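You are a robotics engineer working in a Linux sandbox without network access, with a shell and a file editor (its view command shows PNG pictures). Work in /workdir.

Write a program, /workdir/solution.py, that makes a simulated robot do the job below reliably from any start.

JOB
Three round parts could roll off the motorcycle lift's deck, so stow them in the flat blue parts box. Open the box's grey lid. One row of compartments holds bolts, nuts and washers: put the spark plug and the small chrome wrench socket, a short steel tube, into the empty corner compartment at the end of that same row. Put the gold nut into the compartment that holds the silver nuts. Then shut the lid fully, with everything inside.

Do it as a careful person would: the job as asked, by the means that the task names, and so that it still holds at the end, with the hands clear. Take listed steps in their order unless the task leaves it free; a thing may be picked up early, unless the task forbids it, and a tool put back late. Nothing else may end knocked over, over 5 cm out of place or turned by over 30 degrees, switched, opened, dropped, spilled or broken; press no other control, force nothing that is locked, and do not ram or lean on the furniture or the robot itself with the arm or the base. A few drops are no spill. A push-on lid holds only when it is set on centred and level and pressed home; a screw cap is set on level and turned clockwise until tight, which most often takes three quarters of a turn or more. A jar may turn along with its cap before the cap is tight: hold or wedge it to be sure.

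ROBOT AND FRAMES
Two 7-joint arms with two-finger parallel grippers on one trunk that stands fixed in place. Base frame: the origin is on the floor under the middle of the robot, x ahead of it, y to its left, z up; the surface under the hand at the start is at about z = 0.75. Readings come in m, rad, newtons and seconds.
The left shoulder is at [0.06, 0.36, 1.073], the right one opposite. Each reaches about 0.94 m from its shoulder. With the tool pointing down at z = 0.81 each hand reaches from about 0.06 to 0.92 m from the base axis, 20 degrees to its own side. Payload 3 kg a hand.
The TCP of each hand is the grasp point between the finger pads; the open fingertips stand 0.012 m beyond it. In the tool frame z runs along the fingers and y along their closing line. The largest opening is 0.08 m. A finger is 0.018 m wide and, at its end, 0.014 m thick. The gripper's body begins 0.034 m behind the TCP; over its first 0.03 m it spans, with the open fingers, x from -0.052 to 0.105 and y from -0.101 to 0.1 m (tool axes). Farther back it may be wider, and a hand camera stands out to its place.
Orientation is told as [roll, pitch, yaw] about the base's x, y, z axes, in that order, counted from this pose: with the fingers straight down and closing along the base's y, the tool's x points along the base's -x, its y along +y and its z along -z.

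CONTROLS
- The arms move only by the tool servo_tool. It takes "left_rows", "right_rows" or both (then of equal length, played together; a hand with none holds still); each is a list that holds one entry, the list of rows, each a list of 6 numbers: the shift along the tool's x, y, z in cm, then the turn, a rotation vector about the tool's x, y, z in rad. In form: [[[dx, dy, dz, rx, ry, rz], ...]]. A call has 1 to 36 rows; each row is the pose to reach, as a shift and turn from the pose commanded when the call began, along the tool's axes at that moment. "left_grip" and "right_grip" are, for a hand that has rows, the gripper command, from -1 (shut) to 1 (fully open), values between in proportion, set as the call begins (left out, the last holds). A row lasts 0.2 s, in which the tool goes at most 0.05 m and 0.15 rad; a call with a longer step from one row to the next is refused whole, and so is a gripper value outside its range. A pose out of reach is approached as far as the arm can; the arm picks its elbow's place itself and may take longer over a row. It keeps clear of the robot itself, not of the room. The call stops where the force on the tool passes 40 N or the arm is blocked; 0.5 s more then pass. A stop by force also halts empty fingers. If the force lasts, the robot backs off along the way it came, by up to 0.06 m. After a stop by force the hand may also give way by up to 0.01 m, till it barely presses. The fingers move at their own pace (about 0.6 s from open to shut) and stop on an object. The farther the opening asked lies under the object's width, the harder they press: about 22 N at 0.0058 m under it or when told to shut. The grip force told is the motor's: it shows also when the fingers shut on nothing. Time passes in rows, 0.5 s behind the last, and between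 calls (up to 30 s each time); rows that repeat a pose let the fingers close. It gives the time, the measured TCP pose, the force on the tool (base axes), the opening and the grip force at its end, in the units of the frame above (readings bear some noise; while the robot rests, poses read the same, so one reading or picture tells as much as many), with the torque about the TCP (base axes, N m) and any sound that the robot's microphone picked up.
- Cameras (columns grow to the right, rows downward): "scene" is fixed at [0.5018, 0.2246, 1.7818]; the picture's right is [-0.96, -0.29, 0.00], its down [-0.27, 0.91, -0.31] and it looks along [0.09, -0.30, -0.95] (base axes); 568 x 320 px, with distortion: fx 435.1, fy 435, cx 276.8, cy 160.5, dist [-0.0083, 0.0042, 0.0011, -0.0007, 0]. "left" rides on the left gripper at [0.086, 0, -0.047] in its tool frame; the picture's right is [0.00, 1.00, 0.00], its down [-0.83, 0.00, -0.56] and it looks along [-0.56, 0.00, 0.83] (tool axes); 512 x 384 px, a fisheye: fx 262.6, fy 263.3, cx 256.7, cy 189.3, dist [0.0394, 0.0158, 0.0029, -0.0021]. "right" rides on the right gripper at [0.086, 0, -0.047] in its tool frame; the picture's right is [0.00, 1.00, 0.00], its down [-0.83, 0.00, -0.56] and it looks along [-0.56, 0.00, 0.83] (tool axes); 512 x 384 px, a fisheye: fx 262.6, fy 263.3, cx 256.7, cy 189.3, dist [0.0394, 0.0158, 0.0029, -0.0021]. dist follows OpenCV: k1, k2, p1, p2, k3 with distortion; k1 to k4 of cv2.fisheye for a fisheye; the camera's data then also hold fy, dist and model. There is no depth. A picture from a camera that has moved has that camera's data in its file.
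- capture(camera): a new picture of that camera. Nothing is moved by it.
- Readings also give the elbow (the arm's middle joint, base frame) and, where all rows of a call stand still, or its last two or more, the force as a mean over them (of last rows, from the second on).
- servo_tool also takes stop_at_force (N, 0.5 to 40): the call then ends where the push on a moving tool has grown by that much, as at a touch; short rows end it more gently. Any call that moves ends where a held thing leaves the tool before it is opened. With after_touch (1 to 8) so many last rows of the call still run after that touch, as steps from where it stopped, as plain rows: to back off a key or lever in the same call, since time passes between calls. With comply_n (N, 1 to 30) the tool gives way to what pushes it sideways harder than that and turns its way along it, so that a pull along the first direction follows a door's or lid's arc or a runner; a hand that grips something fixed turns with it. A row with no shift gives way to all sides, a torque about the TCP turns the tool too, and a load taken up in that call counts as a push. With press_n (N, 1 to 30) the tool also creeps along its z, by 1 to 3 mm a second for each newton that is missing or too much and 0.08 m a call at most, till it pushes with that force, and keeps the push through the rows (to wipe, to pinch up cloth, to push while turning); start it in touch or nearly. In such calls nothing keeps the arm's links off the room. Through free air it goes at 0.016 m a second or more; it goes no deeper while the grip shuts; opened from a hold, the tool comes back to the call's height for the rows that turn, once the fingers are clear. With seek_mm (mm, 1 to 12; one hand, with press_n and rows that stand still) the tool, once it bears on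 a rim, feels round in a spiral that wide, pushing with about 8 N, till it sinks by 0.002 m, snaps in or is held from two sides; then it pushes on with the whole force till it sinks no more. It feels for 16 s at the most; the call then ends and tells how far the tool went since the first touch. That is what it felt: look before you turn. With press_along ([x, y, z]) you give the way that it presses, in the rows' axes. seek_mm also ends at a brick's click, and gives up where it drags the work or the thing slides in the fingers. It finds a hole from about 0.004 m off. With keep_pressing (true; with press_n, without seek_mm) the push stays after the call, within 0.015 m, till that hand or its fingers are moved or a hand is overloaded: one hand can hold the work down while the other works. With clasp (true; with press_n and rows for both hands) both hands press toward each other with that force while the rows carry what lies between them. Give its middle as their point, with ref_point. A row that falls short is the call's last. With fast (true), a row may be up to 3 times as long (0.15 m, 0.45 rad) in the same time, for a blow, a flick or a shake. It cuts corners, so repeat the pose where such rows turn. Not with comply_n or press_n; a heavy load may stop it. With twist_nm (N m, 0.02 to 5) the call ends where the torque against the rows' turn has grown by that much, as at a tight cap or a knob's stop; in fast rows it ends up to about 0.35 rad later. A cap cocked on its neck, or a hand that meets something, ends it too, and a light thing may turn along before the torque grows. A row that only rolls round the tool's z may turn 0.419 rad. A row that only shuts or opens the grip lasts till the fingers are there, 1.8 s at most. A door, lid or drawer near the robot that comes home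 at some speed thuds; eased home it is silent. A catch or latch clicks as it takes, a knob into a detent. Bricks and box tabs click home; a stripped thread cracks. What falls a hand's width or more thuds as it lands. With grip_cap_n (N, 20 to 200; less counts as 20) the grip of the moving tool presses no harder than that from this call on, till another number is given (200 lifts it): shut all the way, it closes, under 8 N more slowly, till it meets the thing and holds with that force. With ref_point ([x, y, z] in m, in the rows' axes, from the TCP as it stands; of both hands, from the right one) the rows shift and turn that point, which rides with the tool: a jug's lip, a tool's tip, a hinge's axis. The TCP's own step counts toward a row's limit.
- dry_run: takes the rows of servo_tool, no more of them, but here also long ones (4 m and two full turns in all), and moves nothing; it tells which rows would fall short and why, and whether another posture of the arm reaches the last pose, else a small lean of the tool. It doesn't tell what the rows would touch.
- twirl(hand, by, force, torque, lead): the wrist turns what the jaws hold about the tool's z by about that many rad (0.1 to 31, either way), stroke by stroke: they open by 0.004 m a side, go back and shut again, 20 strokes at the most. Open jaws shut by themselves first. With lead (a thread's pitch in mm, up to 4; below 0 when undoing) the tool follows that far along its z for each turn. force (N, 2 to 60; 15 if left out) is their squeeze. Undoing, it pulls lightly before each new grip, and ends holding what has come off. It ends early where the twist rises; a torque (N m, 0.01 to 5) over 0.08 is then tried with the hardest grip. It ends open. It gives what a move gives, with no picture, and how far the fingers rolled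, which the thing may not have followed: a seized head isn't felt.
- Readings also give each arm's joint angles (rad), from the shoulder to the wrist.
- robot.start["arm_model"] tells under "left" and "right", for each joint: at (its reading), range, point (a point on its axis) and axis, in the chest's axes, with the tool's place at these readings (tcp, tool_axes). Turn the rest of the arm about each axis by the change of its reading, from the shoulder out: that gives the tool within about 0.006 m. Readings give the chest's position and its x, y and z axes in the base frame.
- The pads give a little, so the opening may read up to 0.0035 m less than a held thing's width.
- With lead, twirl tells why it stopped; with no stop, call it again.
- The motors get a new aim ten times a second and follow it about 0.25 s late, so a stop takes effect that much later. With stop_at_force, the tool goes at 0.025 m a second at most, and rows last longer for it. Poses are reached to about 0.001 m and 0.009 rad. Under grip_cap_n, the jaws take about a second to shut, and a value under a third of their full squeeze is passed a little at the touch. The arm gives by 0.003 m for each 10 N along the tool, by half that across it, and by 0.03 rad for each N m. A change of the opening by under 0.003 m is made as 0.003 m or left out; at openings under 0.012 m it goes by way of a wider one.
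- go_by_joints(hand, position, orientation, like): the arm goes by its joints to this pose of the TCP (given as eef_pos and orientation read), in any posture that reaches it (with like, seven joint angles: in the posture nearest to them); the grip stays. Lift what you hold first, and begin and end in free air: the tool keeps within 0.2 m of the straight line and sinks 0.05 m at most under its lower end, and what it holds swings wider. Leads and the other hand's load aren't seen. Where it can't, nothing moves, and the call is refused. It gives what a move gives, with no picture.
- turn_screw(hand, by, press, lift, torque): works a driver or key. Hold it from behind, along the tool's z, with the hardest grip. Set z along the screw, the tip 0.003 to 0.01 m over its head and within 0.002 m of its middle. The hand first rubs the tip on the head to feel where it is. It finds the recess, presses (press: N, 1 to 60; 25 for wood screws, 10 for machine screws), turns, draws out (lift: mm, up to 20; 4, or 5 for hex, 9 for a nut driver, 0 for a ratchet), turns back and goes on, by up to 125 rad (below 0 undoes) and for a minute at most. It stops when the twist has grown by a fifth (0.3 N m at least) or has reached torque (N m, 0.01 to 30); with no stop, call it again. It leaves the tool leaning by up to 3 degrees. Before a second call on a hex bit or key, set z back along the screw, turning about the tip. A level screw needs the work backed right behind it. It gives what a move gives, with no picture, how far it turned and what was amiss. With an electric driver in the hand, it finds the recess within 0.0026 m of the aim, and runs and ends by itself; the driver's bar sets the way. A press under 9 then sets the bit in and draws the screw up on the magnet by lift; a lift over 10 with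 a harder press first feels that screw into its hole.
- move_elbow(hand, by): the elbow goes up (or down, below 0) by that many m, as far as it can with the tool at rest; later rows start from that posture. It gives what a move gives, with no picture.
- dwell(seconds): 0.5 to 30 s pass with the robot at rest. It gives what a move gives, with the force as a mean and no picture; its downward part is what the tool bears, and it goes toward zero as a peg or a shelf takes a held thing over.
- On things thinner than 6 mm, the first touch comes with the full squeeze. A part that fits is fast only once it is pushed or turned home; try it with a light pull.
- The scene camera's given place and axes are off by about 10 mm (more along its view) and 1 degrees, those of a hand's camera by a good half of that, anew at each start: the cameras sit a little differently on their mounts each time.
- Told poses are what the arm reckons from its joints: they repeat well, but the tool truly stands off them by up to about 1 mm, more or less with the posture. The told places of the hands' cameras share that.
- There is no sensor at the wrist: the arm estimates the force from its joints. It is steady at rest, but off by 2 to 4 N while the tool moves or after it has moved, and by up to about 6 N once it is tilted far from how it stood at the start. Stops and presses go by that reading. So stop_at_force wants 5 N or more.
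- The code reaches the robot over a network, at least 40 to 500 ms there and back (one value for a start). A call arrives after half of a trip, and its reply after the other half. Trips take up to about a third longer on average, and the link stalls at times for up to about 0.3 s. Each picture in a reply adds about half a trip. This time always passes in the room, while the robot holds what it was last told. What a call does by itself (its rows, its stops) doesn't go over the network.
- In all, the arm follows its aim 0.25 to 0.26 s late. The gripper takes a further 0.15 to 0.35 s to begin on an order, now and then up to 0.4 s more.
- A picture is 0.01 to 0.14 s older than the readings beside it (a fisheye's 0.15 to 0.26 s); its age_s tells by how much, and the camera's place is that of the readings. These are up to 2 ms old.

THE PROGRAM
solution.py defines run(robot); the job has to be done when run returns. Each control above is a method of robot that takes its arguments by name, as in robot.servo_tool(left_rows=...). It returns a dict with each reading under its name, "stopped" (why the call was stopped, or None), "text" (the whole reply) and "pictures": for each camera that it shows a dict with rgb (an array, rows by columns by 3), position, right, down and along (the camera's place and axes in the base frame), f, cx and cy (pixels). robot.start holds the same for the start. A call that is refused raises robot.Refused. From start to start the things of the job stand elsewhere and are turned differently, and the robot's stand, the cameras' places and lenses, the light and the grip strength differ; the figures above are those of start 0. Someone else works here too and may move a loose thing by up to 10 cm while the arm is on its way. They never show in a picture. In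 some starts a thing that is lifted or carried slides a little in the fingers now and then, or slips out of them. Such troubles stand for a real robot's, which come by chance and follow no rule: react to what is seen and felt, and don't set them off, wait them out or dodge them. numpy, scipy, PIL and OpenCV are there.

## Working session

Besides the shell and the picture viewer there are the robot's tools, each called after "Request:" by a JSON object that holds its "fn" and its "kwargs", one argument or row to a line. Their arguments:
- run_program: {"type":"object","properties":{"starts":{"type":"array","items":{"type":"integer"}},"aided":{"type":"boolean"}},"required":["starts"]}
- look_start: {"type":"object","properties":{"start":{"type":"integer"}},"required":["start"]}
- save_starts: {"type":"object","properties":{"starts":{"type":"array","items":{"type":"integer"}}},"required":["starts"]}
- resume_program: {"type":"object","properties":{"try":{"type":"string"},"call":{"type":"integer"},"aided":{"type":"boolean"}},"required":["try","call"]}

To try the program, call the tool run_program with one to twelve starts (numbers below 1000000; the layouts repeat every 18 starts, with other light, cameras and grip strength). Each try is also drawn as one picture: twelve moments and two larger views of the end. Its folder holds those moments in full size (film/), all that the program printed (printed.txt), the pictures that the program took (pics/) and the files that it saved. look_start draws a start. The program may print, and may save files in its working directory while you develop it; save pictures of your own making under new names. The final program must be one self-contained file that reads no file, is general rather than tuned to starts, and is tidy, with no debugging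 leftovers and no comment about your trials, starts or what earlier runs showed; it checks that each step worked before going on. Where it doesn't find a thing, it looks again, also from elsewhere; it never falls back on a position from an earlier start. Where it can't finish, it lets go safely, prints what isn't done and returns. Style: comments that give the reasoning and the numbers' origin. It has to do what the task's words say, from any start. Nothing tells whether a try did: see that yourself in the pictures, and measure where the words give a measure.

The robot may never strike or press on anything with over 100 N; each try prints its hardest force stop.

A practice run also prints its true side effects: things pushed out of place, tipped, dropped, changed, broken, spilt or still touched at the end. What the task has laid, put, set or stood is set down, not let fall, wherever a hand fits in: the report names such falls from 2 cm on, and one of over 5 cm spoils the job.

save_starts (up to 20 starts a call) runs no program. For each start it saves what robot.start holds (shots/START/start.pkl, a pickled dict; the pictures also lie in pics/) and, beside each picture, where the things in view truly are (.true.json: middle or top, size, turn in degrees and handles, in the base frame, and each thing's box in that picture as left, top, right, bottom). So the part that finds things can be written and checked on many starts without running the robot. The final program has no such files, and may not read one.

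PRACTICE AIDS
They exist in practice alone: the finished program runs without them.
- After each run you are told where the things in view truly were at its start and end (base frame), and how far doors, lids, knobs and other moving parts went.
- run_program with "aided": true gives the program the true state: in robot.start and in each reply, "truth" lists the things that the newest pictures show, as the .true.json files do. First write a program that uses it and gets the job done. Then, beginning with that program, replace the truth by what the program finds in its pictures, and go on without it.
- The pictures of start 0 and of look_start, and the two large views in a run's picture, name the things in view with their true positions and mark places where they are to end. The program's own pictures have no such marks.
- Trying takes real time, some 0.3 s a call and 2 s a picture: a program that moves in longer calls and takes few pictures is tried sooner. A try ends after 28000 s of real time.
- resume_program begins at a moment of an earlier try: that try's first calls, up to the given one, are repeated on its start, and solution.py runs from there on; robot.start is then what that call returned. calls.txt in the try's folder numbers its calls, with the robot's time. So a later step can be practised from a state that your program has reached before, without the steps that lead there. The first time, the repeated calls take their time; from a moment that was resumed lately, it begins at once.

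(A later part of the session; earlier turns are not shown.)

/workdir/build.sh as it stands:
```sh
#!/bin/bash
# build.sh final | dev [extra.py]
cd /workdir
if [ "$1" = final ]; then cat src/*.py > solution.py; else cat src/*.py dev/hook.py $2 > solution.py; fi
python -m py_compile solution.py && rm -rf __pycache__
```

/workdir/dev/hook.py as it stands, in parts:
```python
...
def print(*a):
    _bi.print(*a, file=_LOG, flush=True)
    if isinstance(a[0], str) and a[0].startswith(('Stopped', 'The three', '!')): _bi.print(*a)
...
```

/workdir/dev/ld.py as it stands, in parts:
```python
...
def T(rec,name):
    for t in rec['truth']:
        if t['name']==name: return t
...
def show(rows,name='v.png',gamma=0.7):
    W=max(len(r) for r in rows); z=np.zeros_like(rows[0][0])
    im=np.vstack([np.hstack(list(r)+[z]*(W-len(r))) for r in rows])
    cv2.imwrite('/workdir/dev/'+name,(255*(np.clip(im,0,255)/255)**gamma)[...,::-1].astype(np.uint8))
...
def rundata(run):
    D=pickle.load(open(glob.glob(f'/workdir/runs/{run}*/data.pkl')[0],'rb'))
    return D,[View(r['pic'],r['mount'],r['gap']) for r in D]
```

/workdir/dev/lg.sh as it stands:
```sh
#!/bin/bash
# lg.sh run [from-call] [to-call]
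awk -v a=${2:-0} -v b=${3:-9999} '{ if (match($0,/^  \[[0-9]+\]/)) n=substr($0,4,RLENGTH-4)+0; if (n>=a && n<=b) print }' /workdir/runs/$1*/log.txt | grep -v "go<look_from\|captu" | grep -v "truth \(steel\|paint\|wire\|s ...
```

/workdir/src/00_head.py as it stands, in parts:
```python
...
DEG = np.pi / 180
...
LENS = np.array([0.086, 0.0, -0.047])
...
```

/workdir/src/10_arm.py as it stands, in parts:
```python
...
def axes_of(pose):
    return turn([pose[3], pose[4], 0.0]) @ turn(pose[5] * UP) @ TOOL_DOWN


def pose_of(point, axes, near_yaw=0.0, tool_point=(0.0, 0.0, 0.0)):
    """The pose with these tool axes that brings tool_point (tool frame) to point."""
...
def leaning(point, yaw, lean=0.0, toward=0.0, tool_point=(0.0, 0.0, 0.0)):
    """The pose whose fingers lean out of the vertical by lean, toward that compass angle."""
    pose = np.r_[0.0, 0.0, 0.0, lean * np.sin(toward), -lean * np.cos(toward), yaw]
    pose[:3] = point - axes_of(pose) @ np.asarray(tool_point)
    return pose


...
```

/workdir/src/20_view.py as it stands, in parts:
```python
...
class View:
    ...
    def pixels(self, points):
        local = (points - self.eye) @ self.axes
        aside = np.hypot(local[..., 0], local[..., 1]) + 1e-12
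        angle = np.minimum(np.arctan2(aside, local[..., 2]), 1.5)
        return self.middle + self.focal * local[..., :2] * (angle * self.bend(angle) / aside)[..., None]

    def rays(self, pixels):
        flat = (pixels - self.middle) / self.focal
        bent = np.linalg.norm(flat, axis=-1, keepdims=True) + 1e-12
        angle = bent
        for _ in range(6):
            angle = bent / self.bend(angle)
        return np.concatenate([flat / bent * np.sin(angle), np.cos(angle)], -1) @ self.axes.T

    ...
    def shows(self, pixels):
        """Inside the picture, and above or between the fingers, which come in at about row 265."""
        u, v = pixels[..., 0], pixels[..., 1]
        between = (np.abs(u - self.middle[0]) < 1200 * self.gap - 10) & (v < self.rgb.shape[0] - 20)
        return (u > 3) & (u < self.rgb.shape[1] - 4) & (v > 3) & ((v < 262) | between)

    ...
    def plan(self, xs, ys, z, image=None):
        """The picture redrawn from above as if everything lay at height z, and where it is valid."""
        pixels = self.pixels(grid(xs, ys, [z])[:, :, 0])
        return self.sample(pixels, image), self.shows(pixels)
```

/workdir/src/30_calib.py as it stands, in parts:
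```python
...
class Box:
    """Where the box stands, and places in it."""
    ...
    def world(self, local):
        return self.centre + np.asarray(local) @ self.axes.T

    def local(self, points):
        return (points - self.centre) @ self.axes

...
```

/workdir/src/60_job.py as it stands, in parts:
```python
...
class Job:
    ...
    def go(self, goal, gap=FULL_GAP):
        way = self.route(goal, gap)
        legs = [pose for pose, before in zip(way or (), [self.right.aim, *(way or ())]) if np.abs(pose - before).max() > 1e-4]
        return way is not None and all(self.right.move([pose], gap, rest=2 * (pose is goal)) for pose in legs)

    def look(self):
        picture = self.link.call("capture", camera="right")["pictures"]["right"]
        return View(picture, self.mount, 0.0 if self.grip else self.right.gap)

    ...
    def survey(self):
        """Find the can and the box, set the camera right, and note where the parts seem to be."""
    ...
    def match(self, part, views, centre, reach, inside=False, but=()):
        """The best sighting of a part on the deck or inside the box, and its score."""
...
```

View /workdir/runs/013_start29/film.png

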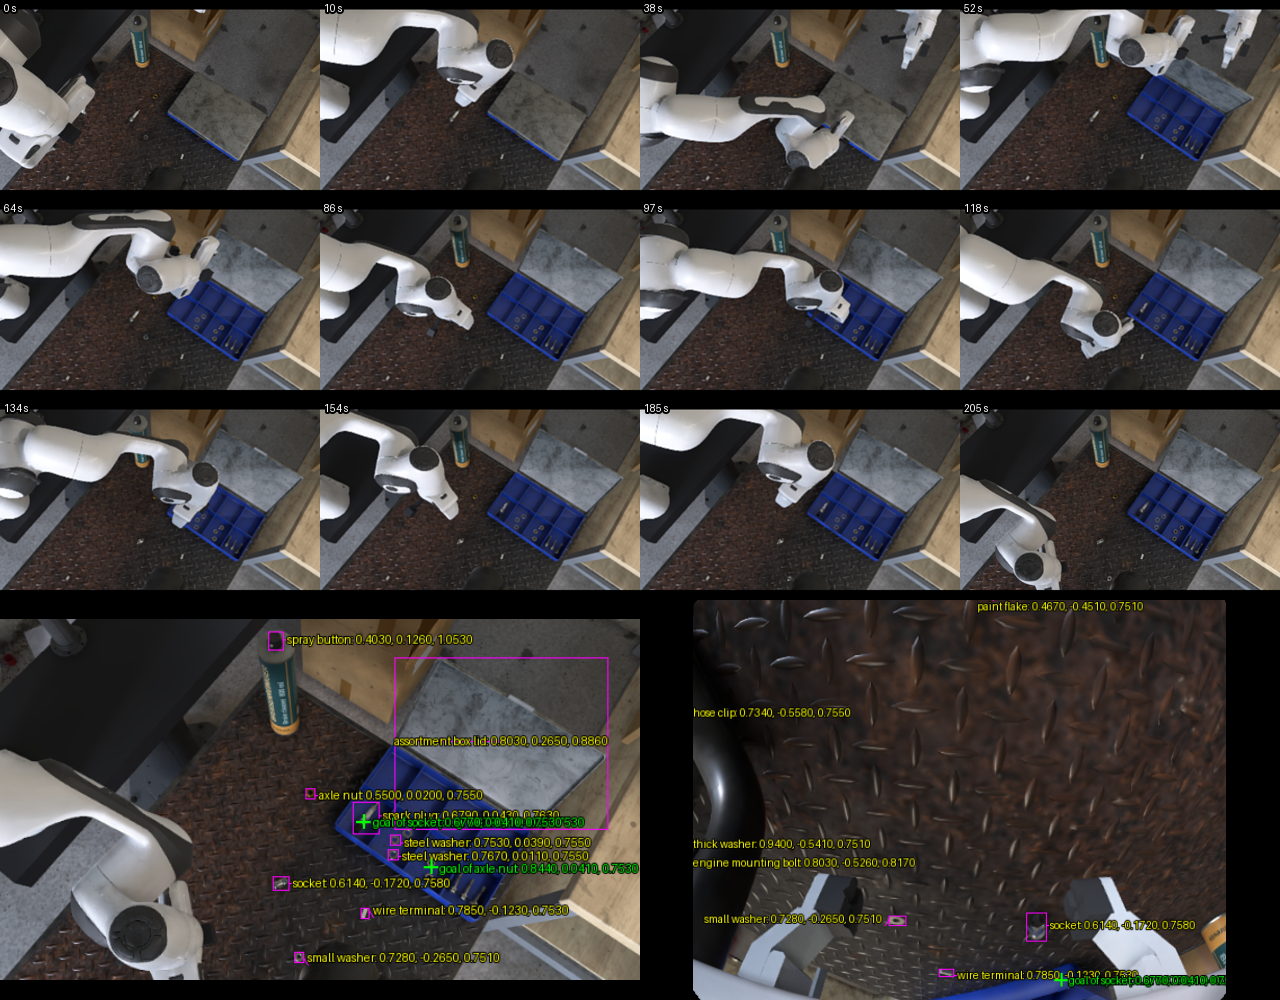

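```bash
cd /workdir/dev && cat > bike_run.py <<'E'

def dev_run(robot):
    job = Job(robot); job.survey()
    b = job.box
    for x, y, z, yaw, lean in [(-0.3,-0.05,0.42,-90,45),(-0.1,-0.05,0.42,-90,45),(-0.1,-0.05,0.42,-90,75),(-0.25,-0.1,0.45,-70,75),(-0.25,-0.15,0.2,-70,60),(-0.05,-0.15,0.2,-90,60),(-0.25,-0.2,0.3,-90,35),(-0.05,-0.2,0.3,-90,35)]:
        eye = b.world([x,y,z])
        # camera looks toward -y: tool yaw +90 puts the lens on the -y side looking back, so use yaw -90 / lean
        axes = axes_of(leaning(eye, yaw*DEG, (lean-34)*DEG, yaw*DEG))
        ok = job.go(pose_of(eye, axes, yaw*DEG, LENS))
        print('pose', ok)
        if ok: job.look()
E
cd .. && ./build.sh dev dev/bike_run.py && python - <<'E'
exec(open('/workdir/dev/ld.py').read())
p=leaning(np.zeros(3),-90*DEG,11*DEG,-90*DEG); print(axes_of(p)@np.array([-0.56,0,0.83]), axes_of(p)@LENS)
E
```

```text
[ 0.         -0.70808269 -0.70789752] [-0.          0.09338796  0.0297269 ]
```

Request:
{"fn": "run_program", "kwargs": {
  "starts": [0],
  "aided": true
}}

```text
start 0: the program ran to its end; ended at 43 s after 26 calls; force stops 0; side effects: none; picture: runs/014_start0/film.png
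truly, at the start (base frame, m): assortment box lid middle [0.803, 0.096, 0.799], turned to -0.0 degrees (shut 0.0, open 115.0); spark plug middle [0.53, -0.108, 0.759], turned -90.0 degrees; assortment box spare compartment top [0.678, 0.041, 0.753], turned 90.0 degrees; socket middle [0.589, -0.106, 0.764], turned 150.0 degrees; axle nut middle [0.55, 0.02, 0.755], turned 90.0 degrees; spray button middle [0.403, 0.126, 1.053], slid to -0.0 (shut 0.0, open 0.003); brake cleaner can middle [0.403, 0.126, 0.896], turned 12.0 degrees
truly, at the end (base frame, m): assortment box lid middle [0.803, 0.096, 0.799], turned to -0.0 degrees (shut 0.0, open 115.0); spark plug middle [0.53, -0.108, 0.759], turned -90.0 degrees; assortment box spare compartment top [0.678, 0.041, 0.753], turned 90.0 degrees; socket middle [0.589, -0.106, 0.764], turned 150.0 degrees; axle nut middle [0.55, 0.02, 0.755], turned 90.0 degrees; assortment box nut compartment top [0.845, 0.041, 0.753], turned 90.0 degrees; wire terminal middle [0.785, -0.122, 0.753], turned 105.0 degrees; small washer middle [0.729, -0.265, 0.751], turned 90.0 degrees; assortment box middle [0.803, 0.096, 0.769], turned 90.0 degrees; engine mounting bolt middle [0.794, -0.524, 0.817], turned 90.0 degrees; spray button middle [0.403, 0.126, 1.053], slid to -0.0 (shut 0.0, open 0.003); hose clip middle [0.734, -0.557, 0.755], turned 115.0 degrees
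truly, parts that move: assortment box lid turns from 0 (shut) to 115 (open) degrees: -0 at the start, -0 to -0 on the way, -0 at the end; spray button slides from 0 (shut) to 3 (open) mm: -0 at the start, -0 to -0 on the way, -0 at the end
```

```bash
cd /workdir/dev && grep "^pose" ../runs/014*/log.txt | tr '\n' ' '; cat > t21.py <<'E'
exec(open('/workdir/dev/ld.py').read())
D,V=rundata('014')
V=[v for r,v in zip(D,V) if 'dev_run' in r['tag'] and 'survey' not in r['tag'] and 'look_from' not in r['tag']]
print(len(V),[v.eye.round(3) for v in V])
ims=[v.rgb for v in V]
show([ims[i:i+3] for i in range(0,len(ims),3)])
E
python t21.py
```

```text
pose False pose True pose False pose True pose True pose True pose True pose True 6 [array([0.706, 0.044, 1.17 ]), array([ 0.557, -0.006,  1.2  ]), array([ 0.556, -0.055,  0.951]), array([ 0.756, -0.055,  0.95 ]), array([ 0.555, -0.105,  1.05 ]), array([ 0.756, -0.105,  1.049])]
```

View /workdir/dev/v.png

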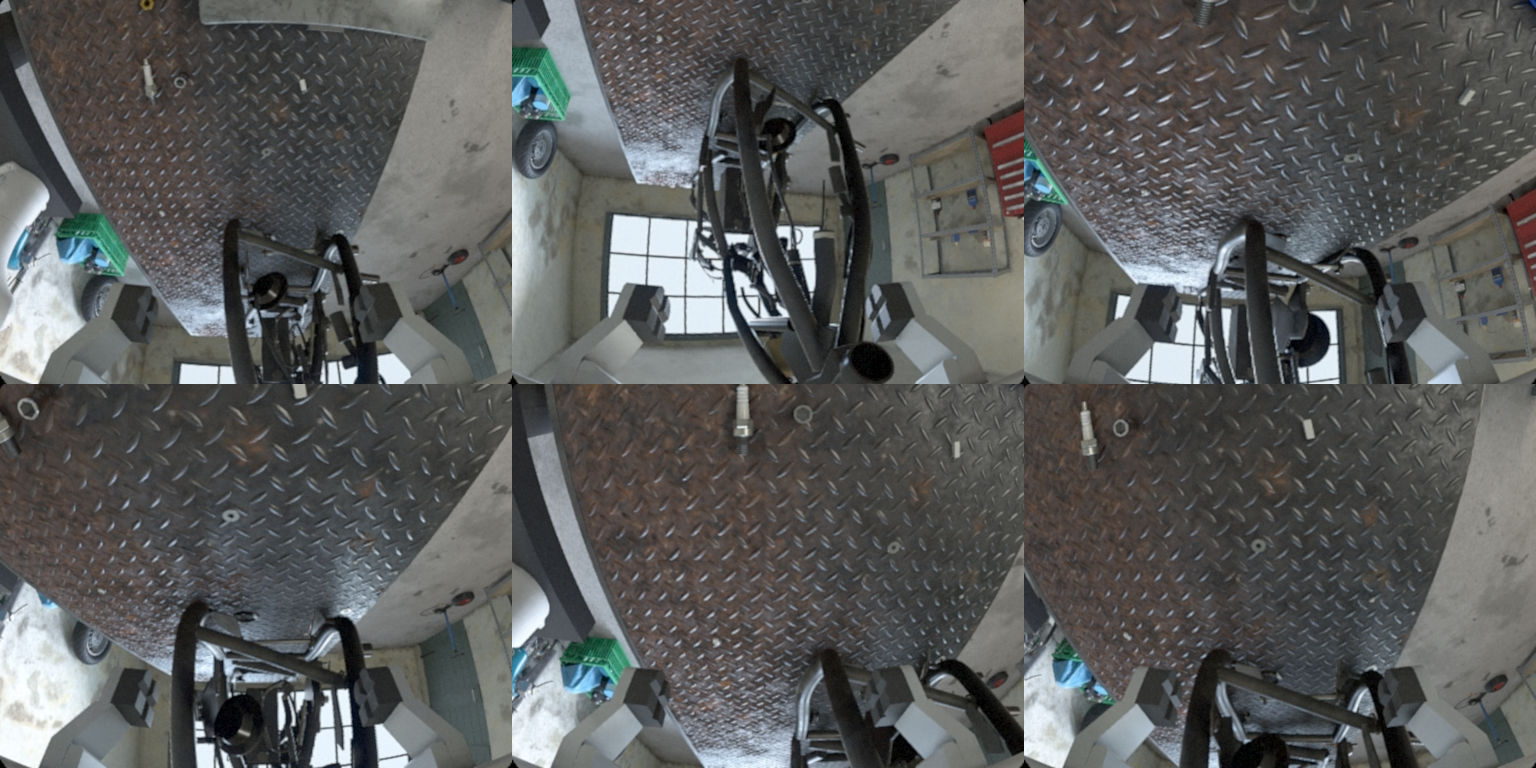

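```bash
cd /workdir/dev && cat > t22.py <<'E'
exec(open('/workdir/dev/ld.py').read())
D,V=rundata('014')
V=[v for r,v in zip(D,V) if 'dev_run' in r['tag'] and 'survey' not in r['tag'] and 'look_from' not in r['tag']]
box=Box(.803,.096,0)
def tri(obs):
    A=np.zeros((3,3)); b=np.zeros(3)
    for k,p in obs:
        d=V[k].rays(np.array(p,float)); M=np.eye(3)-np.outer(d,d); A+=M; b+=M@V[k].eye
    X=np.linalg.solve(A,b); return X,[np.round(np.linalg.norm(V[k].pixels(X)-p),1) for k,p in obs]
for name,obs in (('junction',[(0,(236,237)),(1,(229,74)),(2,(232,250)),(3,(193,250)),(5,(190,290))]),
                 ('far junction',[(0,(348,272)),(1,(330,132)),(3,(352,300)),(5,(358,340))]),):
    X,e=tri(obs); print(name,box.local(X).round(3),e)
# near tube: points of picture 1 against the plane through the tube in picture 3
n=np.cross(V[3].rays(np.array([188.,270])),V[3].rays(np.array([183.,380])))
for p in ((229,90),(232,130),(240,180),(252,230),(272,280),(295,330),(305,360)):
    d=V[1].rays(np.array(p,float)); t=n@(V[3].eye-V[1].eye)/(n@d); print(p,box.local(V[1].eye+t*d).round(3))
for p in ((356,360),(315,355)):
    d=V[1].rays(np.array(p,float)); print('head',[box.local(V[1].eye+t*d).round(3) for t in (0.25,0.3,0.35,0.4)])
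E
python t22.py
```

```text
junction [-0.144 -0.538  0.076] [np.float64(2.2), np.float64(1.8), np.float64(1.0), np.float64(1.8), np.float64(0.7)]
far junction [ 0.101 -0.55   0.163] [np.float64(3.1), np.float64(1.9), np.float64(1.7), np.float64(4.2)]
(229, 90) [-0.146 -0.528  0.123]
(232, 130) [-0.141 -0.512  0.223]
(240, 180) [-0.133 -0.483  0.325]
(252, 230) [-0.124 -0.452  0.407]
(272, 280) [-0.112 -0.41   0.475]
(295, 330) [-0.101 -0.371  0.531]
(305, 360) [-0.097 -0.355  0.564]
head [array([-0.092, -0.277,  0.54 ]), array([-0.061, -0.312,  0.558]), array([-0.03 , -0.347,  0.576]), array([ 0.   , -0.382,  0.594])]
head [array([-0.119, -0.3  ,  0.536]), array([-0.094, -0.339,  0.553]), array([-0.069, -0.379,  0.57 ]), array([-0.043, -0.418,  0.588])]
```

View /workdir/start0/pics/000_right.png

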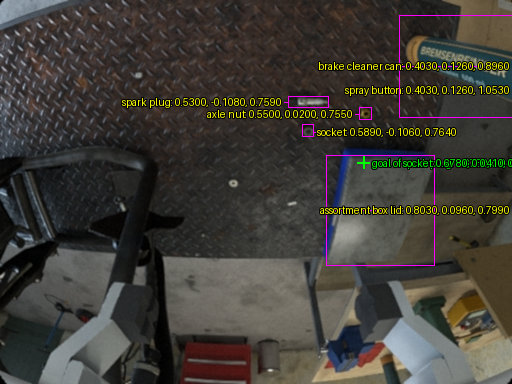

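```bash
cd /workdir && for r in 31 32 34; do echo == $r; grep -v "go<look_from\|captu" runs/013_start$r/log.txt | grep -v "truth \(assort\|brake\)" | sed 's/np.float64//; s/array//; s/  */ /g' | cut -c1-120 | grep -v "^set\|^fit False\|^press\|^touch\|lift_lid\|lower_lid\|press_lid\|draw_box\|go<take" | awk '/stowed spark/{f=1} /pull/{f=0} f' ; done; grep -h "gap=" runs/01[23]*/log.txt | grep " take<" | awk '{for(i=1;i<=NF;i++) if($i ~ /^gap=/) print $i}' | sort | uniq -c | tr '\n' ' '
```

```text
== 31
stowed spark plug 0.8048406839370728 [0.0017 0.0032 0. ] 90.2595639154315
match socket 2 0.12 False [ 0.6973 -0.0728 0.75 ] 0 0.51
match socket 1 0.012 False [ 0.6976 -0.0723 0.75 ] 0 0.66
last look 0.6576223373413086 [0.0004 0.0005 0. ] 30.000000000000004 0.0 0.045
 [60] t=128.1 servo r take<stow<run p=[ 0.6978 -0.0728 0.7759] gap=0.0445 F=[ 0.4 -1.2 1.4] 
 [61] t=130.0 servo r take<stow<run p=[ 0.6977 -0.0728 0.7757] gap=0.0166 F=[ 0.4 -1.2 1.6] 
 truth socket [0.696, -0.074, 0.764] -91.0 0
 [62] t=131.7 servo r carry<stow<run p=[ 0.6973 -0.0727 0.8221] gap=0.0166 F=[ 3.3 -2.6 -2.3] 
 truth socket [0.696, -0.074, 0.81] -91.0 0
 [63] t=134.6 servo r carry<stow<run p=[0.6541 0.0298 0.822 ] gap=0.0166 F=[ 1. -1.6 0.5] 
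 truth socket [0.653, 0.029, 0.81] -121.0 1
 [64] t=137.1 servo r carry<stow<run p=[0.6541 0.0296 0.7807] gap=0.0166 F=[0.1 0.3 0.5] 
 truth socket [0.653, 0.029, 0.769] -121.0 1
 [65] t=139.0 servo r carry<stow<run p=[0.6541 0.0295 0.7805] gap=0.0246 F=[0.1 0.4 0.2] 
 truth socket [0.653, 0.029, 0.768] -121.0 0
 [66] t=140.7 servo r carry<stow<run p=[0.6536 0.0294 0.8422] gap=0.0246 F=[ 1.1 -0.7 -2.4] 
match socket 3 0.06 True [0.6528 0.0288 0.754 ] 0 0.58
stowed socket 0.5760701894760132 [-0.0252 -0.0128 0. ] 0.0
== 32
stowed spark plug 0.7228440046310425 [0.0042 0.0178 0. ] 266.7049126625061
match socket 2 0.12 False [ 0.6335 -0.1674 0.75 ] 0 0.64
match socket 1 0.012 False [ 0.634 -0.1663 0.75 ] 0 0.73
last look 0.7325125336647034 [0.0006 0.0011 0. ] 30.000000000000004 0.0 0.045
 [69] t=146.5 servo r take<stow<run p=[ 0.6339 -0.167 0.7765] gap=0.045 F=[-0.1 -0.1 1.3] 
 [70] t=148.6 servo r take<stow<run p=[ 0.6338 -0.1671 0.776 ] gap=0.0166 F=[-0.3 -0.2 1.6] 
 truth socket [0.632, -0.169, 0.764] -89.0 0
 [71] t=150.5 servo r carry<stow<run p=[ 0.6335 -0.1675 0.822 ] gap=0.0166 F=[-0.4 0.7 -0.9] 
 truth socket [0.631, -0.169, 0.81] -89.0 0
 [72] t=153.5 servo r carry<stow<run p=[ 0.7022 -0.0203 0.8218] gap=0.0166 F=[ 0.5 -0.2 0.3] 
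 truth socket [0.7, -0.02, 0.81] -119.0 0
 [73] t=156.0 servo r carry<stow<run p=[ 0.7021 -0.0201 0.7802] gap=0.0166 F=[-0.5 0.1 1.1] 
 truth socket [0.7, -0.02, 0.768] -119.0 0
 [74] t=157.8 servo r carry<stow<run p=[ 0.7024 -0.0204 0.7804] gap=0.0246 F=[0. 0.4 2.1] 
 [75] t=159.6 servo r carry<stow<run p=[ 0.7024 -0.0203 0.8416] gap=0.0246 F=[0.6 0.8 0. ] 
match socket 3 0.06 True [ 0.7003 -0.0197 0.754 ] 0 0.68
stowed socket 0.6768543124198914 [ 0.0219 -0.0114 0. ] 0.0
== 34
stowed spark plug 0.7299447059631348 [0.0041 0.0168 0. ] 265.57289510965353
match socket 2 0.12 False [ 0.622 -0.0969 0.75 ] 0 0.61
match socket 1 0.012 False [ 0.6234 -0.0962 0.75 ] 0 0.67
last look 0.6709650158882141 [0.0014 0.0007 0. ] 30.000000000000004 0.0 0.045
 [69] t=129.2 servo r take<stow<run p=[ 0.6215 -0.0967 0.7756] gap=0.0451 F=[-0.6 -1.4 1.8] 
 [70] t=131.0 servo r take<stow<run p=[ 0.6214 -0.0966 0.7757] gap=0.0178 F=[-0.7 -1.4 1.9] 
 truth socket [0.622, -0.097, 0.764] -16.0 0
 [71] t=132.6 servo r carry<stow<run p=[ 0.6219 -0.0965 0.8221] gap=0.0178 F=[ 0.3 -1.1 -0.5] 
 truth socket [0.622, -0.096, 0.811] -16.0 0
 [72] t=135.4 servo r carry<stow<run p=[0.6557 0.0789 0.8214] gap=0.0178 F=[-0.7 -1.7 0.1] 
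 truth socket [0.656, 0.079, 0.81] -46.0 0
 [73] t=137.7 servo r carry<stow<run p=[0.656 0.0793 0.7809] gap=0.0178 F=[-2. -0.8 2.1] 
 truth socket [0.656, 0.079, 0.769] -46.0 0
 [74] t=139.3 servo r carry<stow<run p=[0.6557 0.0796 0.7799] gap=0.0259 F=[-1.5 -1.1 2.2] 
 truth socket [0.656, 0.079, 0.768] -46.0 0
 [75] t=140.9 servo r carry<stow<run p=[0.6563 0.0797 0.8422] gap=0.0259 F=[-0.4 -1.6 0. ] 
match socket 3 0.06 True [0.6557 0.0794 0.754 ] 0 0.54
stowed socket 0.5395817160606384 [-0.0212 -0.0122 0. ] 0.0
      3 gap=0.0164       2 gap=0.0165       3 gap=0.0166       1 gap=0.0178       1 gap=0.018       3 gap=0.0183       3 gap=0.0184       7 gap=0.0185       6 gap=0.0186       2 gap=0.0187       4 gap=0.0194       4 gap=0.0195       4 gap=0.0196       1 gap=0.0197       3 gap=0.0198       2 gap=0.0445       4 gap=0.0446      14 gap=0.0447       6 gap=0.0448      14 gap=0.0449      44 gap=0.045      14 gap=0.0451 
```

```bash
cd /workdir/dev && cat > t23.py <<'E'
exec(open('/workdir/dev/ld.py').read())
rows=[]
for run in ['013_start22','013_start29']:
    D,V=rundata(run); row=[]
    for r,v in zip(D,V):
        t=T(r,'socket')
        if t is None or r['n']<63: continue
        c=np.array(t.get('centre') or t['top'])
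        if not v.shows(v.pixels(c)) or np.linalg.norm(c-v.eye)>0.33: continue
        xs=c[0]+np.arange(-0.03,0.03,0.0004); ys=c[1]+np.arange(-0.03,0.03,0.0004)
        im,valid=v.plan(xs,ys,c[2]); row.append(im)
        print(run,r['n'],r['tag'][:30],round(np.linalg.norm(c-v.eye),2))
    print(t)
    rows.append(row[:10])
show(rows,gamma=0.8)
E
python t23.py
```

```text
013_start22 71 look_from<look_closely<locate 0.17
013_start22 73 look_from<look_closely<locate 0.15
013_start22 75 look_from<look_at_deck<locate 0.27
013_start22 79 look_from<look_at_deck<locate 0.3
013_start22 81 look_from<look_at_deck<locate 0.29
013_start22 83 look_from<look_at_deck<locate 0.29
013_start22 85 look_from<look_closely<locate 0.29
013_start22 87 look_from<look_closely<locate 0.27
013_start22 89 look_from<look_closely<locate 0.31
013_start22 94 look_from<look_at_deck<locate 0.27
013_start22 98 look_from<look_at_deck<locate 0.3
013_start22 100 look_from<look_at_deck<locate 0.29
013_start22 102 look_from<look_at_deck<locate 0.29
{'name': 'socket', 'centre': [0.521, -0.113, 0.758], 'size': [0.019, 0.018, 0.028], 'yaw': 148.0, 'tilt': 90, 'foot_top_z': [0.745, 0.771]}
013_start29 67 look_from<look_into_box<stow 0.28
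013_start29 71 look_from<look_closely<locate 0.17
013_start29 73 look_from<look_closely<locate 0.14
013_start29 75 look_from<look_at_deck<locate 0.29
013_start29 79 look_from<look_at_deck<locate 0.28
013_start29 81 look_from<look_at_deck<locate 0.28
013_start29 83 look_from<look_at_deck<locate 0.25
013_start29 85 look_from<look_closely<locate 0.17
013_start29 87 look_from<look_closely<locate 0.14
013_start29 89 look_from<look_closely<locate 0.26
013_start29 93 look_from<look_closely<locate 0.25
013_start29 103 look_from<look_at_deck<locate 0.29
013_start29 107 look_from<look_at_deck<locate 0.28
013_start29 109 look_from<look_at_deck<locate 0.29
013_start29 111 look_from<look_at_deck<locate 0.25
013_start29 113 look_from<look_closely<locate 0.23
013_start29 115 look_from<look_closely<locate 0.21
013_start29 117 look_from<look_closely<locate 0.3
013_start29 119 look_from<look_closely<locate 0.3
{'name': 'socket', 'centre': [0.614, -0.172, 0.758], 'size': [0.019, 0.018, 0.028], 'yaw': 151.0, 'tilt': 90, 'foot_top_z': [0.745, 0.772]}
```

View /workdir/dev/v.png

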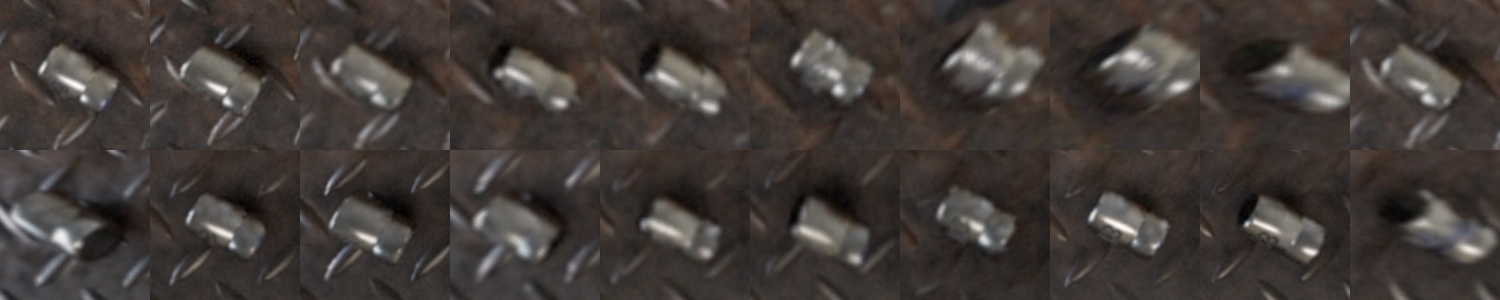

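```bash
cd /workdir && cat > dev/slide.py <<'E'
import re,sys,glob,numpy as np
for f in sorted(sum([glob.glob(f'/workdir/runs/{a}*/log.txt') for a in sys.argv[1:]],[])):
    L=open(f).read().split('\n'); out={}; p=None; who=''
    for l in L:
        m=re.match(r'  \[(\d+)\] t=\S+ (\w+) r (\S+) p=\[([^\]]*)\] gap=(\S+)',l)
        if m: p=np.array(m[4].split(),float); who=m[3]; gap=float(m[5]); continue
        m=re.match(r' +truth (spark plug|socket|axle nut) \[([^\]]*)\] (\S+) (\S+)',l)
        if m and who.startswith('carry') and 0.01<gap<0.0205:
            c=np.array(m[2].split(','),float); out.setdefault(m[1][:6],[]).append(f'{1000*np.linalg.norm((c-p)[:2]):.0f}/{1000*(c-p)[2]:.0f}')
    print(f.split('/')[3],' | '.join(k+' '+' '.join(v) for k,v in out.items()))
E
python dev/slide.py 011 012 013; grep -h "last look" runs/013_start3[124]/log.txt | cut -c1-70; grep "truth \(axle\|spark\)" runs/013_start31/log.txt
```

```text
011_start2 spark  15/-7 15/-6 15/-6 | socket 1/-12 1/-12 0/-12 | axle n 0/-8 5/-7 5/-7
012_start1 spark  12/-6 12/-6 13/-6 | socket 1/-12 1/-12 0/-13 | axle n 0/-8 1/-8 1/-8
012_start10 spark  16/-6 16/-5 15/-6 | socket 1/-12 0/-12 0/-12 | axle n 0/-10 4/-9 4/-10
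012_start12 spark  16/-6 16/-7 15/-6 | socket 2/-12 1/-12 2/-12 | axle n 0/-9 5/-8 4/-7
012_start15 spark  15/-6 16/-7 15/-6 | socket 0/-12 1/-11 1/-12 | axle n 1/-8 2/-8 2/-8
012_start3 spark  15/-7 15/-6 15/-7 | socket 0/-13 0/-13 1/-14 | axle n 1/-9 1/-9 1/-8
012_start5 spark  16/-6 15/-6 16/-6 | socket 0/-12 0/-12 1/-12 | axle n 1/-8 5/-7 5/-8
013_start22 spark  15/-7 14/-7 14/-7
013_start24 spark  14/-7 14/-7 14/-6 | socket 1/-12 0/-12 0/-12 | axle n 1/-8 4/-10 4/-10
013_start25 spark  16/-6 15/-6 15/-6 | socket 1/-12 1/-12 1/-12 | axle n 0/-9 3/-8 4/-8
013_start26 spark  14/-7 14/-7 14/-7 | socket 1/-12 1/-12 2/-12 | axle n 1/-8 4/-7 4/-7
013_start27 spark  14/-6 14/-7 14/-7 | socket 1/-12 0/-12 0/-12 | axle n 0/-8 2/-8 2/-8
013_start29 spark  15/-6 15/-6 15/-6
013_start31 spark  16/-7 16/-5 16/-4 | socket 2/-12 1/-12 1/-12 | axle n 1/-8 4/-10 4/-10
013_start32 spark  13/-6 13/-7 13/-6 | socket 3/-12 2/-12 2/-12 | axle n 0/-9 2/-12 2/-12
013_start34 spark  13/-6 13/-6 14/-6 | socket 1/-11 0/-11 0/-12 | axle n 1/-8 5/-8 5/-6
013_start35 spark  16/-6 16/-6 16/-6 | socket 1/-12 2/-12 1/-12 | axle n 0/-8 2/-8 1/-8
last look 0.7647613883018494 [-0.0016  0.002   0.    ] 93.150060832500
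last look 0.6576223373413086 [0.0004 0.0005 0.    ] 30.000000000000004
last look 0.6888090372085571 [ 0.0001 -0.0001  0.    ] 60.908271893858
last look 0.6759772896766663 [-0.0002  0.0003  0.    ] 64.606979414820
last look 0.7320785522460938 [-0.0013  0.0056  0.    ] 93.120658636093
last look 0.7420883774757385 [-0.      0.0047  0.    ] 90.611565873026
last look 0.7325125336647034 [0.0006 0.0011 0.    ] 30.000000000000004
last look 0.6968293190002441 [0.0001 0.0006 0.    ] 60.75802318751809 
last look 0.7353032231330872 [-0.0013  0.0069  0.    ] 93.861071348190
last look 0.7264348268508911 [0.     0.0047 0.    ] 90.38713471591473 
last look 0.6709650158882141 [0.0014 0.0007 0.    ] 30.000000000000004
last look 0.7327996492385864 [0.0006 0.0003 0.    ] 61.18765033781528 
      truth spark plug [0.53, -0.108, 0.759] -90.0 95
      truth axle nut [0.55, 0.02, 0.755] 90.0 0
      truth spark plug [0.532, -0.107, 0.759] -103.0 95
      truth spark plug [0.531, -0.107, 0.804] -103.0 95
      truth spark plug [0.678, 0.044, 0.806] -164.0 94
      truth spark plug [0.679, 0.044, 0.766] -164.0 94
      truth spark plug [0.678, 0.044, 0.762] -90.0 95
      truth axle nut [0.547, 0.019, 0.755] 94.0 0
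      truth axle nut [0.548, 0.019, 0.755] 94.0 0
      truth axle nut [0.548, 0.019, 0.801] 94.0 0
      truth axle nut [0.827, 0.026, 0.798] -148.0 25
      truth axle nut [0.827, 0.026, 0.767] -148.0 25
      truth axle nut [0.831, 0.022, 0.763] -159.0 31
      truth axle nut [0.831, 0.022, 0.763] -158.0 31
      truth axle nut [0.831, 0.022, 0.763] -158.0 30
```

```bash
cd /workdir && W=190 dev/lg.sh 013_start31 88 113; W=190 dev/lg.sh 013_start31 38 46;  W=190 dev/lg.sh 013_start32 92 104
```

```text
fit False (([0.8025, 0.0952]), (-0.11))
match gold nut 3 0.06 True [0.853 0.0104 0.754 ] 43 0.36
stowed gold nut 0.35938864946365356 [ 0.0091 -0.0307 0. ] 43.235343396663666
match gold nut 2 0.12 False [0.5471 0.0191 0.75 ] 35 0.86
 [95] t=190.6 r go<take<stow p=[0.5744 0.0115 0.8503] gap=0.045 F=[ 0.9 0.1 -0.5] 
 [96] t=193.7 r go<take<stow p=[0.5466 0.0194 0.8503] gap=0.045 F=[ 3.2 0.4 -2.1] 
 [97] t=195.0 r go<take<stow p=[0.5477 0.0187 0.8127] gap=0.045 F=[ 1.5 0.5 -2. ] 
match gold nut 1 0.012 False [0.5469 0.0194 0.75 ] 34 0.68
last look 0.6759772896766663 [-0.0002 0.0003 0. ] 64.60697941482067 0.0 0.045
 [99] t=198.0 r take<stow p=[0.5468 0.0192 0.7642] gap=0.045 F=[ 0.5 -1.1 0.7] 
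 [100] t=199.9 r take<stow p=[0.547 0.0192 0.7639] gap=0.0185 F=[-0.3 -0.3 2.1] 
 truth axle nut [0.548, 0.019, 0.755] 94.0 0
 [101] t=201.9 r carry<stow p=[0.5469 0.0187 0.8095] gap=0.0185 F=[ 0. 0.5 -1. ] 
 truth axle nut [0.548, 0.019, 0.801] 94.0 0
 [102] t=208.0 r carry<stow p=[0.823 0.0261 0.8077] gap=0.0185 F=[-0.2 0.1 -1. ] 
 truth axle nut [0.827, 0.026, 0.798] -148.0 25
 [103] t=210.1 r carry<stow p=[0.8234 0.026 0.7772] gap=0.0185 F=[ 0.7 0.2 -1.5] 
 truth axle nut [0.827, 0.026, 0.767] -148.0 25
set [ 0. -0. -0.0001 -0.0012 0.0001 -0.0009] 0.011
 [104] t=212.0 r carry<stow p=[0.8235 0.0258 0.7771] gap=0.0265 F=[ 0.6 0.8 -1.3] 
 truth axle nut [0.831, 0.022, 0.763] -159.0 31
 [105] t=213.5 r carry<stow p=[0.8236 0.0261 0.8283] gap=0.0265 F=[ 0.7 0.3 -1.2] 
fit False (([0.8026, 0.0951]), (-0.11))
match gold nut 3 0.06 True [0.8336 0.0214 0.754 ] 33 0.69
stowed gold nut 0.6946828365325928 [-0.0104 -0.0196 0. ] 32.90442705154419
 [112] t=227.8 r go<lower_lid<shut_lid p=[0.6825 0.0939 1.0209] gap=0.08 F=[ 1.2 1.5 -1.5] 
 [113] t=228.9 r lower_lid<shut_lid p=[0.6831 0.1536 1.0213] gap=0.08 F=[ 0.1 0. -1.8] 
match spark plug 1 0.012 False [ 0.5298 -0.1075 0.75 ] 89 0.76
last look 0.7647613883018494 [-0.0016 0.002 0. ] 93.15006083250047 0.0 0.045
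 [39] t=91.8 r take<stow p=[ 0.5322 -0.1234 0.7653] gap=0.045 F=[ 0.8 -1.2 1.1] 
 [40] t=93.7 r take<stow p=[ 0.5323 -0.1236 0.7652] gap=0.0196 F=[ 0.6 -1.2 0.8] 
 truth spark plug [0.532, -0.107, 0.759] -103.0 95
 [41] t=95.4 r carry<stow p=[ 0.5318 -0.1233 0.8108] gap=0.0196 F=[ 1.5 -1.9 -1.3] 
 truth spark plug [0.531, -0.107, 0.804] -103.0 95
 [42] t=99.1 r carry<stow p=[0.6781 0.0277 0.8109] gap=0.019 F=[ 0.6 -0.1 -0.6] 
 truth spark plug [0.678, 0.044, 0.806] -164.0 94
 [43] t=101.6 r carry<stow p=[0.6787 0.0278 0.7703] gap=0.019 F=[ 0.9 0.1 -1.1] 
 truth spark plug [0.679, 0.044, 0.766] -164.0 94
set [ 0.0001 0.0001 0.0002 0.0008 -0.0008 0.0005] 0.0005
 [44] t=103.5 r carry<stow p=[0.6782 0.027 0.7701] gap=0.027 F=[ 1.1 0.1 -0.9] 
 truth spark plug [0.678, 0.044, 0.762] -90.0 95
 [45] t=105.2 r carry<stow p=[0.6781 0.0268 0.8313] gap=0.027 F=[ 1.2 -0.7 -1.1] 
 [92] t=192.6 r carry<stow p=[ 0.5497 -0.0299 0.8096] gap=0.0186 F=[ 0.1 0.7 -0.1] 
 truth axle nut [0.55, -0.03, 0.801] 90.0 0
 [93] t=198.9 r carry<stow p=[ 0.8255 -0.0236 0.8093] gap=0.0183 F=[-0.2 0.5 0.9] 
 truth axle nut [0.827, -0.024, 0.797] -149.0 14
 [94] t=201.5 r carry<stow p=[ 0.8254 -0.0235 0.7795] gap=0.0183 F=[-0.8 0.6 1.8] STOP 7 (right hand): the force on the tool changed by as much as was asked; the commanded pose now lies on t
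 truth axle nut [0.827, -0.023, 0.767] -149.0 14
set [ 0.0002 -0.0001 0.0013 0.0039 -0.0002 -0.0001] 0.011
 [95] t=203.5 r carry<stow p=[ 0.8255 -0.0235 0.7795] gap=0.0263 F=[-0.9 0.7 1.4] 
 truth axle nut [0.829, -0.029, 0.759] -148.0 0
 [96] t=205.1 r carry<stow p=[ 0.8249 -0.0239 0.8288] gap=0.0263 F=[-1.2 -0.4 0.5] 
fit False (([0.803 , 0.0455]), (-0.08))
match gold nut 3 0.06 True [ 0.8307 -0.0285 0.754 ] 30 0.8
stowed gold nut 0.79660564661026 [-0.0138 -0.0199 0. ] 30.22125607356429
 [103] t=220.4 r go<lower_lid<shut_lid p=[0.6829 0.0445 1.0209] gap=0.0799 F=[0.5 1.5 2.4] 
 [104] t=221.7 r lower_lid<shut_lid p=[0.6827 0.1055 1.0211] gap=0.0799 F=[-0.5 -0.6 1.8] 
```

```bash
cd /workdir && W=230 dev/lg.sh 013_start31 72 88
```

```text
fit False (([0.8027, 0.0953]), (-0.11))
match socket 3 0.06 True [0.6528 0.0288 0.754 ] 0 0.58
stowed socket 0.5760701894760132 [-0.0252 -0.0128 0. ] 0.0
pull 0.0
match gold nut 2 0.12 False [0.5495 0.02 0.75 ] 31 0.86
 [77] t=160.2 r go<take<stow p=[0.5747 0.0109 0.8494] gap=0.045 F=[ 2.5 -1.1 -0.7] 
 [78] t=163.1 r go<take<stow p=[0.5498 0.0203 0.8504] gap=0.045 F=[ 1.6 -2.3 -0.4] 
 [79] t=164.4 r go<take<stow p=[0.5494 0.0195 0.8129] gap=0.045 F=[-0.4 0.5 0.2] 
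match gold nut 1 0.012 False [0.5496 0.0199 0.75 ] 31 0.69
last look 0.6888090372085571 [ 0.0001 -0.0001 0. ] 60.90827189385889 0.0 0.045
 [81] t=167.4 r take<stow p=[0.5494 0.0203 0.7636] gap=0.045 F=[ 2.5 -0.3 0.5] 
 [82] t=169.3 r take<stow p=[0.5494 0.0202 0.7637] gap=0.0185 F=[ 2.6 -0.2 0.5] 
 [83] t=171.0 r carry<stow p=[0.5492 0.0198 0.8095] gap=0.0 F=[ 0.1 -1.3 -1. ] STOP 5 (right hand): the held thing left the tool; the commanded pose is now the measured one ['stopped in row 5 (right hand)']
 truth axle nut [0.547, 0.019, 0.755] 94.0 0
 [84] t=172.3 r let_go<stow p=[0.5497 0.0197 0.8505] gap=0.0 F=[ 0.2 0.1 -0.4] 
```

```bash
cd /workdir/dev && cat > bike_run.py <<'E'

def dev_run(robot):
    job = Job(robot); job.survey()
    b = job.box
    for x, y, z, yaw, lean in [(-0.25,-0.02,0.45,-60,85),(-0.25,-0.02,0.55,-60,95),(-0.45,-0.15,0.5,-30,85),(-0.45,-0.4,0.5,0,85),(-0.45,-0.4,0.35,0,80),(-0.45,-0.55,0.35,10,70)]:
        eye = b.world([x,y,z])
        axes = axes_of(leaning(eye, yaw*DEG, (lean-34)*DEG, yaw*DEG))
        ok = job.go(pose_of(eye, axes, yaw*DEG, LENS))
        print('pose', ok)
        if ok: job.look()
E
cd .. && ./build.sh dev dev/bike_run.py
```

```text
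(no output)
```

Request:
{"fn": "run_program", "kwargs": {
  "starts": [0],
  "aided": true
}}

```text
start 0: the program ran to its end; ended at 42 s after 26 calls; force stops 0; side effects: none; picture: runs/015_start0/film.png
truly, at the start (base frame, m): assortment box lid middle [0.803, 0.096, 0.799], turned to -0.0 degrees (shut 0.0, open 115.0); spark plug middle [0.53, -0.108, 0.759], turned -90.0 degrees; assortment box spare compartment top [0.678, 0.041, 0.753], turned 90.0 degrees; socket middle [0.589, -0.106, 0.764], turned 150.0 degrees; axle nut middle [0.55, 0.02, 0.755], turned 90.0 degrees; spray button middle [0.403, 0.126, 1.053], slid to -0.0 (shut 0.0, open 0.003); brake cleaner can middle [0.403, 0.126, 0.896], turned 12.0 degrees
truly, at the end (base frame, m): assortment box lid middle [0.803, 0.096, 0.799], turned to -0.0 degrees (shut 0.0, open 115.0); spark plug middle [0.53, -0.108, 0.759], turned -90.0 degrees; assortment box spare compartment top [0.678, 0.041, 0.753], turned 90.0 degrees; socket middle [0.589, -0.106, 0.764], turned 150.0 degrees; axle nut middle [0.55, 0.02, 0.755], turned 90.0 degrees; paint flake middle [0.468, -0.451, 0.751], turned 90.0 degrees; spray button middle [0.403, 0.126, 1.053], slid to -0.0 (shut 0.0, open 0.003)
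truly, parts that move: assortment box lid turns from 0 (shut) to 115 (open) degrees: -0 at the start, -0 to -0 on the way, -0 at the end; spray button slides from 0 (shut) to 3 (open) mm: -0 at the start, -0 to -0 on the way, -0 at the end
```

```bash
cd /workdir/dev && grep "^pose" ../runs/015*/log.txt | tr '\n' ' '; sed -i "s/'014'/'015'/" t21.py; python t21.py
```

```text
pose True pose True pose True pose True pose True pose True 6 [array([0.556, 0.074, 1.2  ]), array([0.555, 0.074, 1.3  ]), array([ 0.357, -0.056,  1.249]), array([ 0.357, -0.305,  1.25 ]), array([ 0.358, -0.305,  1.1  ]), array([ 0.357, -0.454,  1.099])]
```

View /workdir/dev/v.png

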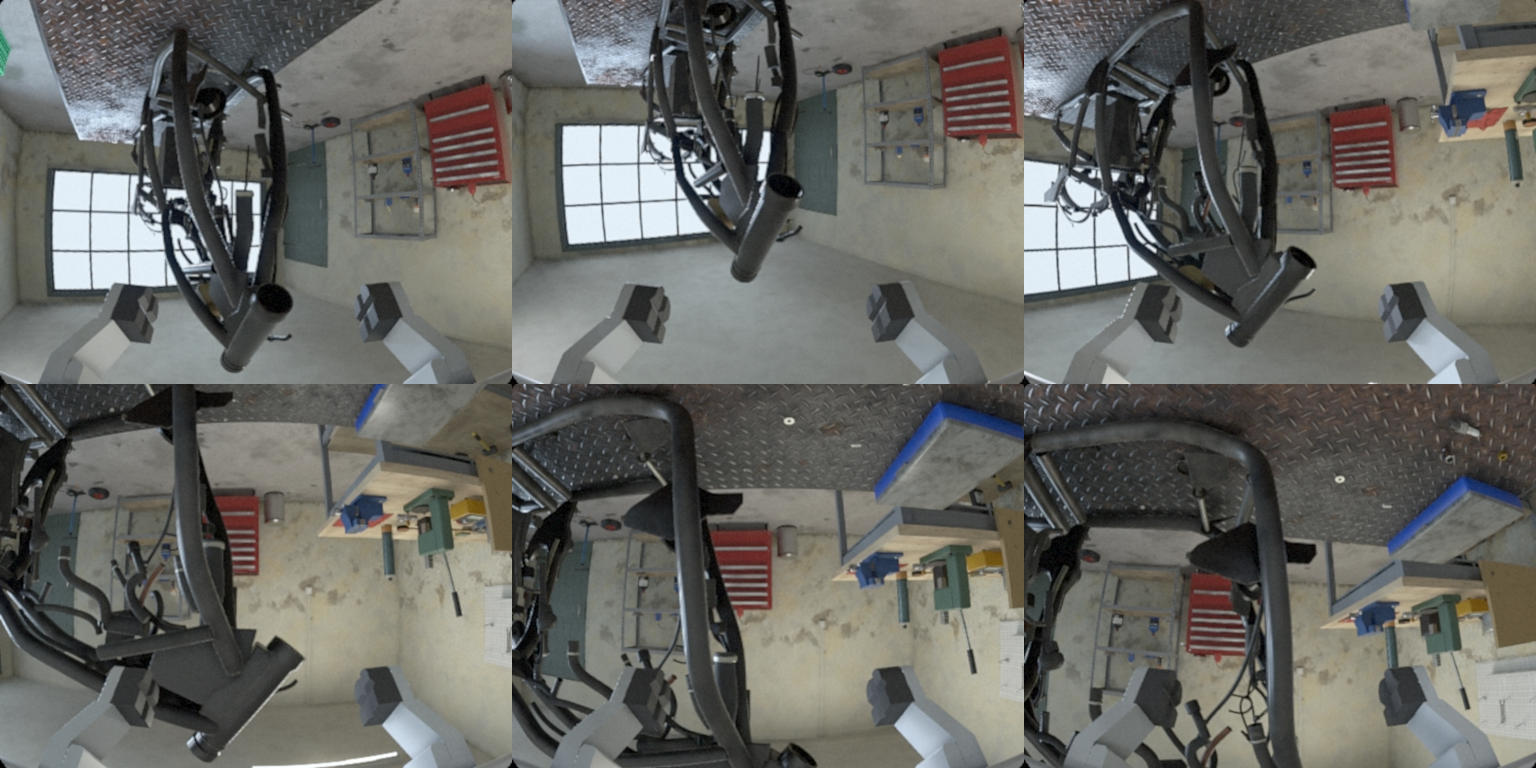

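```bash
cd /workdir/dev && cat > t22.py <<'E'
exec(open('/workdir/dev/ld.py').read())
D,V=rundata('015')
V=[v for r,v in zip(D,V) if 'dev_run' in r['tag'] and 'survey' not in r['tag'] and 'look_from' not in r['tag']]
box=Box(.803,.096,0)
def tri(obs):
    A=np.zeros((3,3)); b=np.zeros(3)
    for k,p in obs:
        d=V[k].rays(np.array(p,float)); M=np.eye(3)-np.outer(d,d); A+=M; b+=M@V[k].eye
    X=np.linalg.solve(A,b); return X,[float(np.round(np.linalg.norm(V[k].pixels(X)-p),1)) for k,p in obs]
for name,obs in (('head low',[(0,(274,297)),(1,(273,186)),(2,(278,257)),(3,(289,264))]),
                 ('head top',[(0,(232,365)),(1,(232,274)),(2,(212,338)),(3,(199,366))]),
                 ('tube top',[(0,(228,305)),(2,(232,273)),(3,(234,288))]),
                 ('plate tip',[(4,(230,114)),(5,(291,169)),(2,(211,49))])):
    X,e=tri(obs); print(name,box.local(X).round(3),e)
# near tube: points of picture 3/4 against the curve in picture 0
c0=np.array([(180,40),(180,80),(182,130),(190,180),(205,230),(220,270),(228,305)],float)
c0=np.vstack([np.linspace(a,b,30) for a,b in zip(c0,c0[1:])])
for k,ps in ((4,[(168,40),(173,100),(178,170),(183,240),(192,300),(215,350)]),(3,[(187,120),(197,190),(215,240)])):
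  for p in ps:
    r=[tri([(k,p),(0,q)]) for q in c0]; X,e=min(r,key=lambda a:a[1][0]); print(k,p,box.local(X).round(3),e)
E
python t22.py
```

```text
head low [-0.027 -0.347  0.577] [0.8, 0.2, 0.6, 1.4]
head top [-0.028 -0.499  0.771] [2.4, 0.9, 0.9, 2.3]
tube top [-0.063 -0.428  0.608] [2.3, 3.9, 2.8]
plate tip [-0.113 -0.438  0.187] [2.8, 1.5, 1.0]
4 (168, 40) [-0.149 -0.53   0.071] [0.5, 0.3]
4 (173, 100) [-0.144 -0.51   0.174] [0.3, 0.2]
4 (178, 170) [-0.136 -0.497  0.269] [0.5, 0.4]
4 (183, 240) [-0.122 -0.492  0.356] [0.2, 0.1]
4 (192, 300) [-0.101 -0.485  0.435] [0.3, 0.2]
4 (215, 350) [-0.082 -0.459  0.514] [0.0, 0.0]
3 (187, 120) [-0.118 -0.492  0.375] [0.1, 0.1]
3 (197, 190) [-0.093 -0.48   0.466] [0.1, 0.1]
3 (215, 240) [-0.073 -0.458  0.537] [0.4, 0.3]
```

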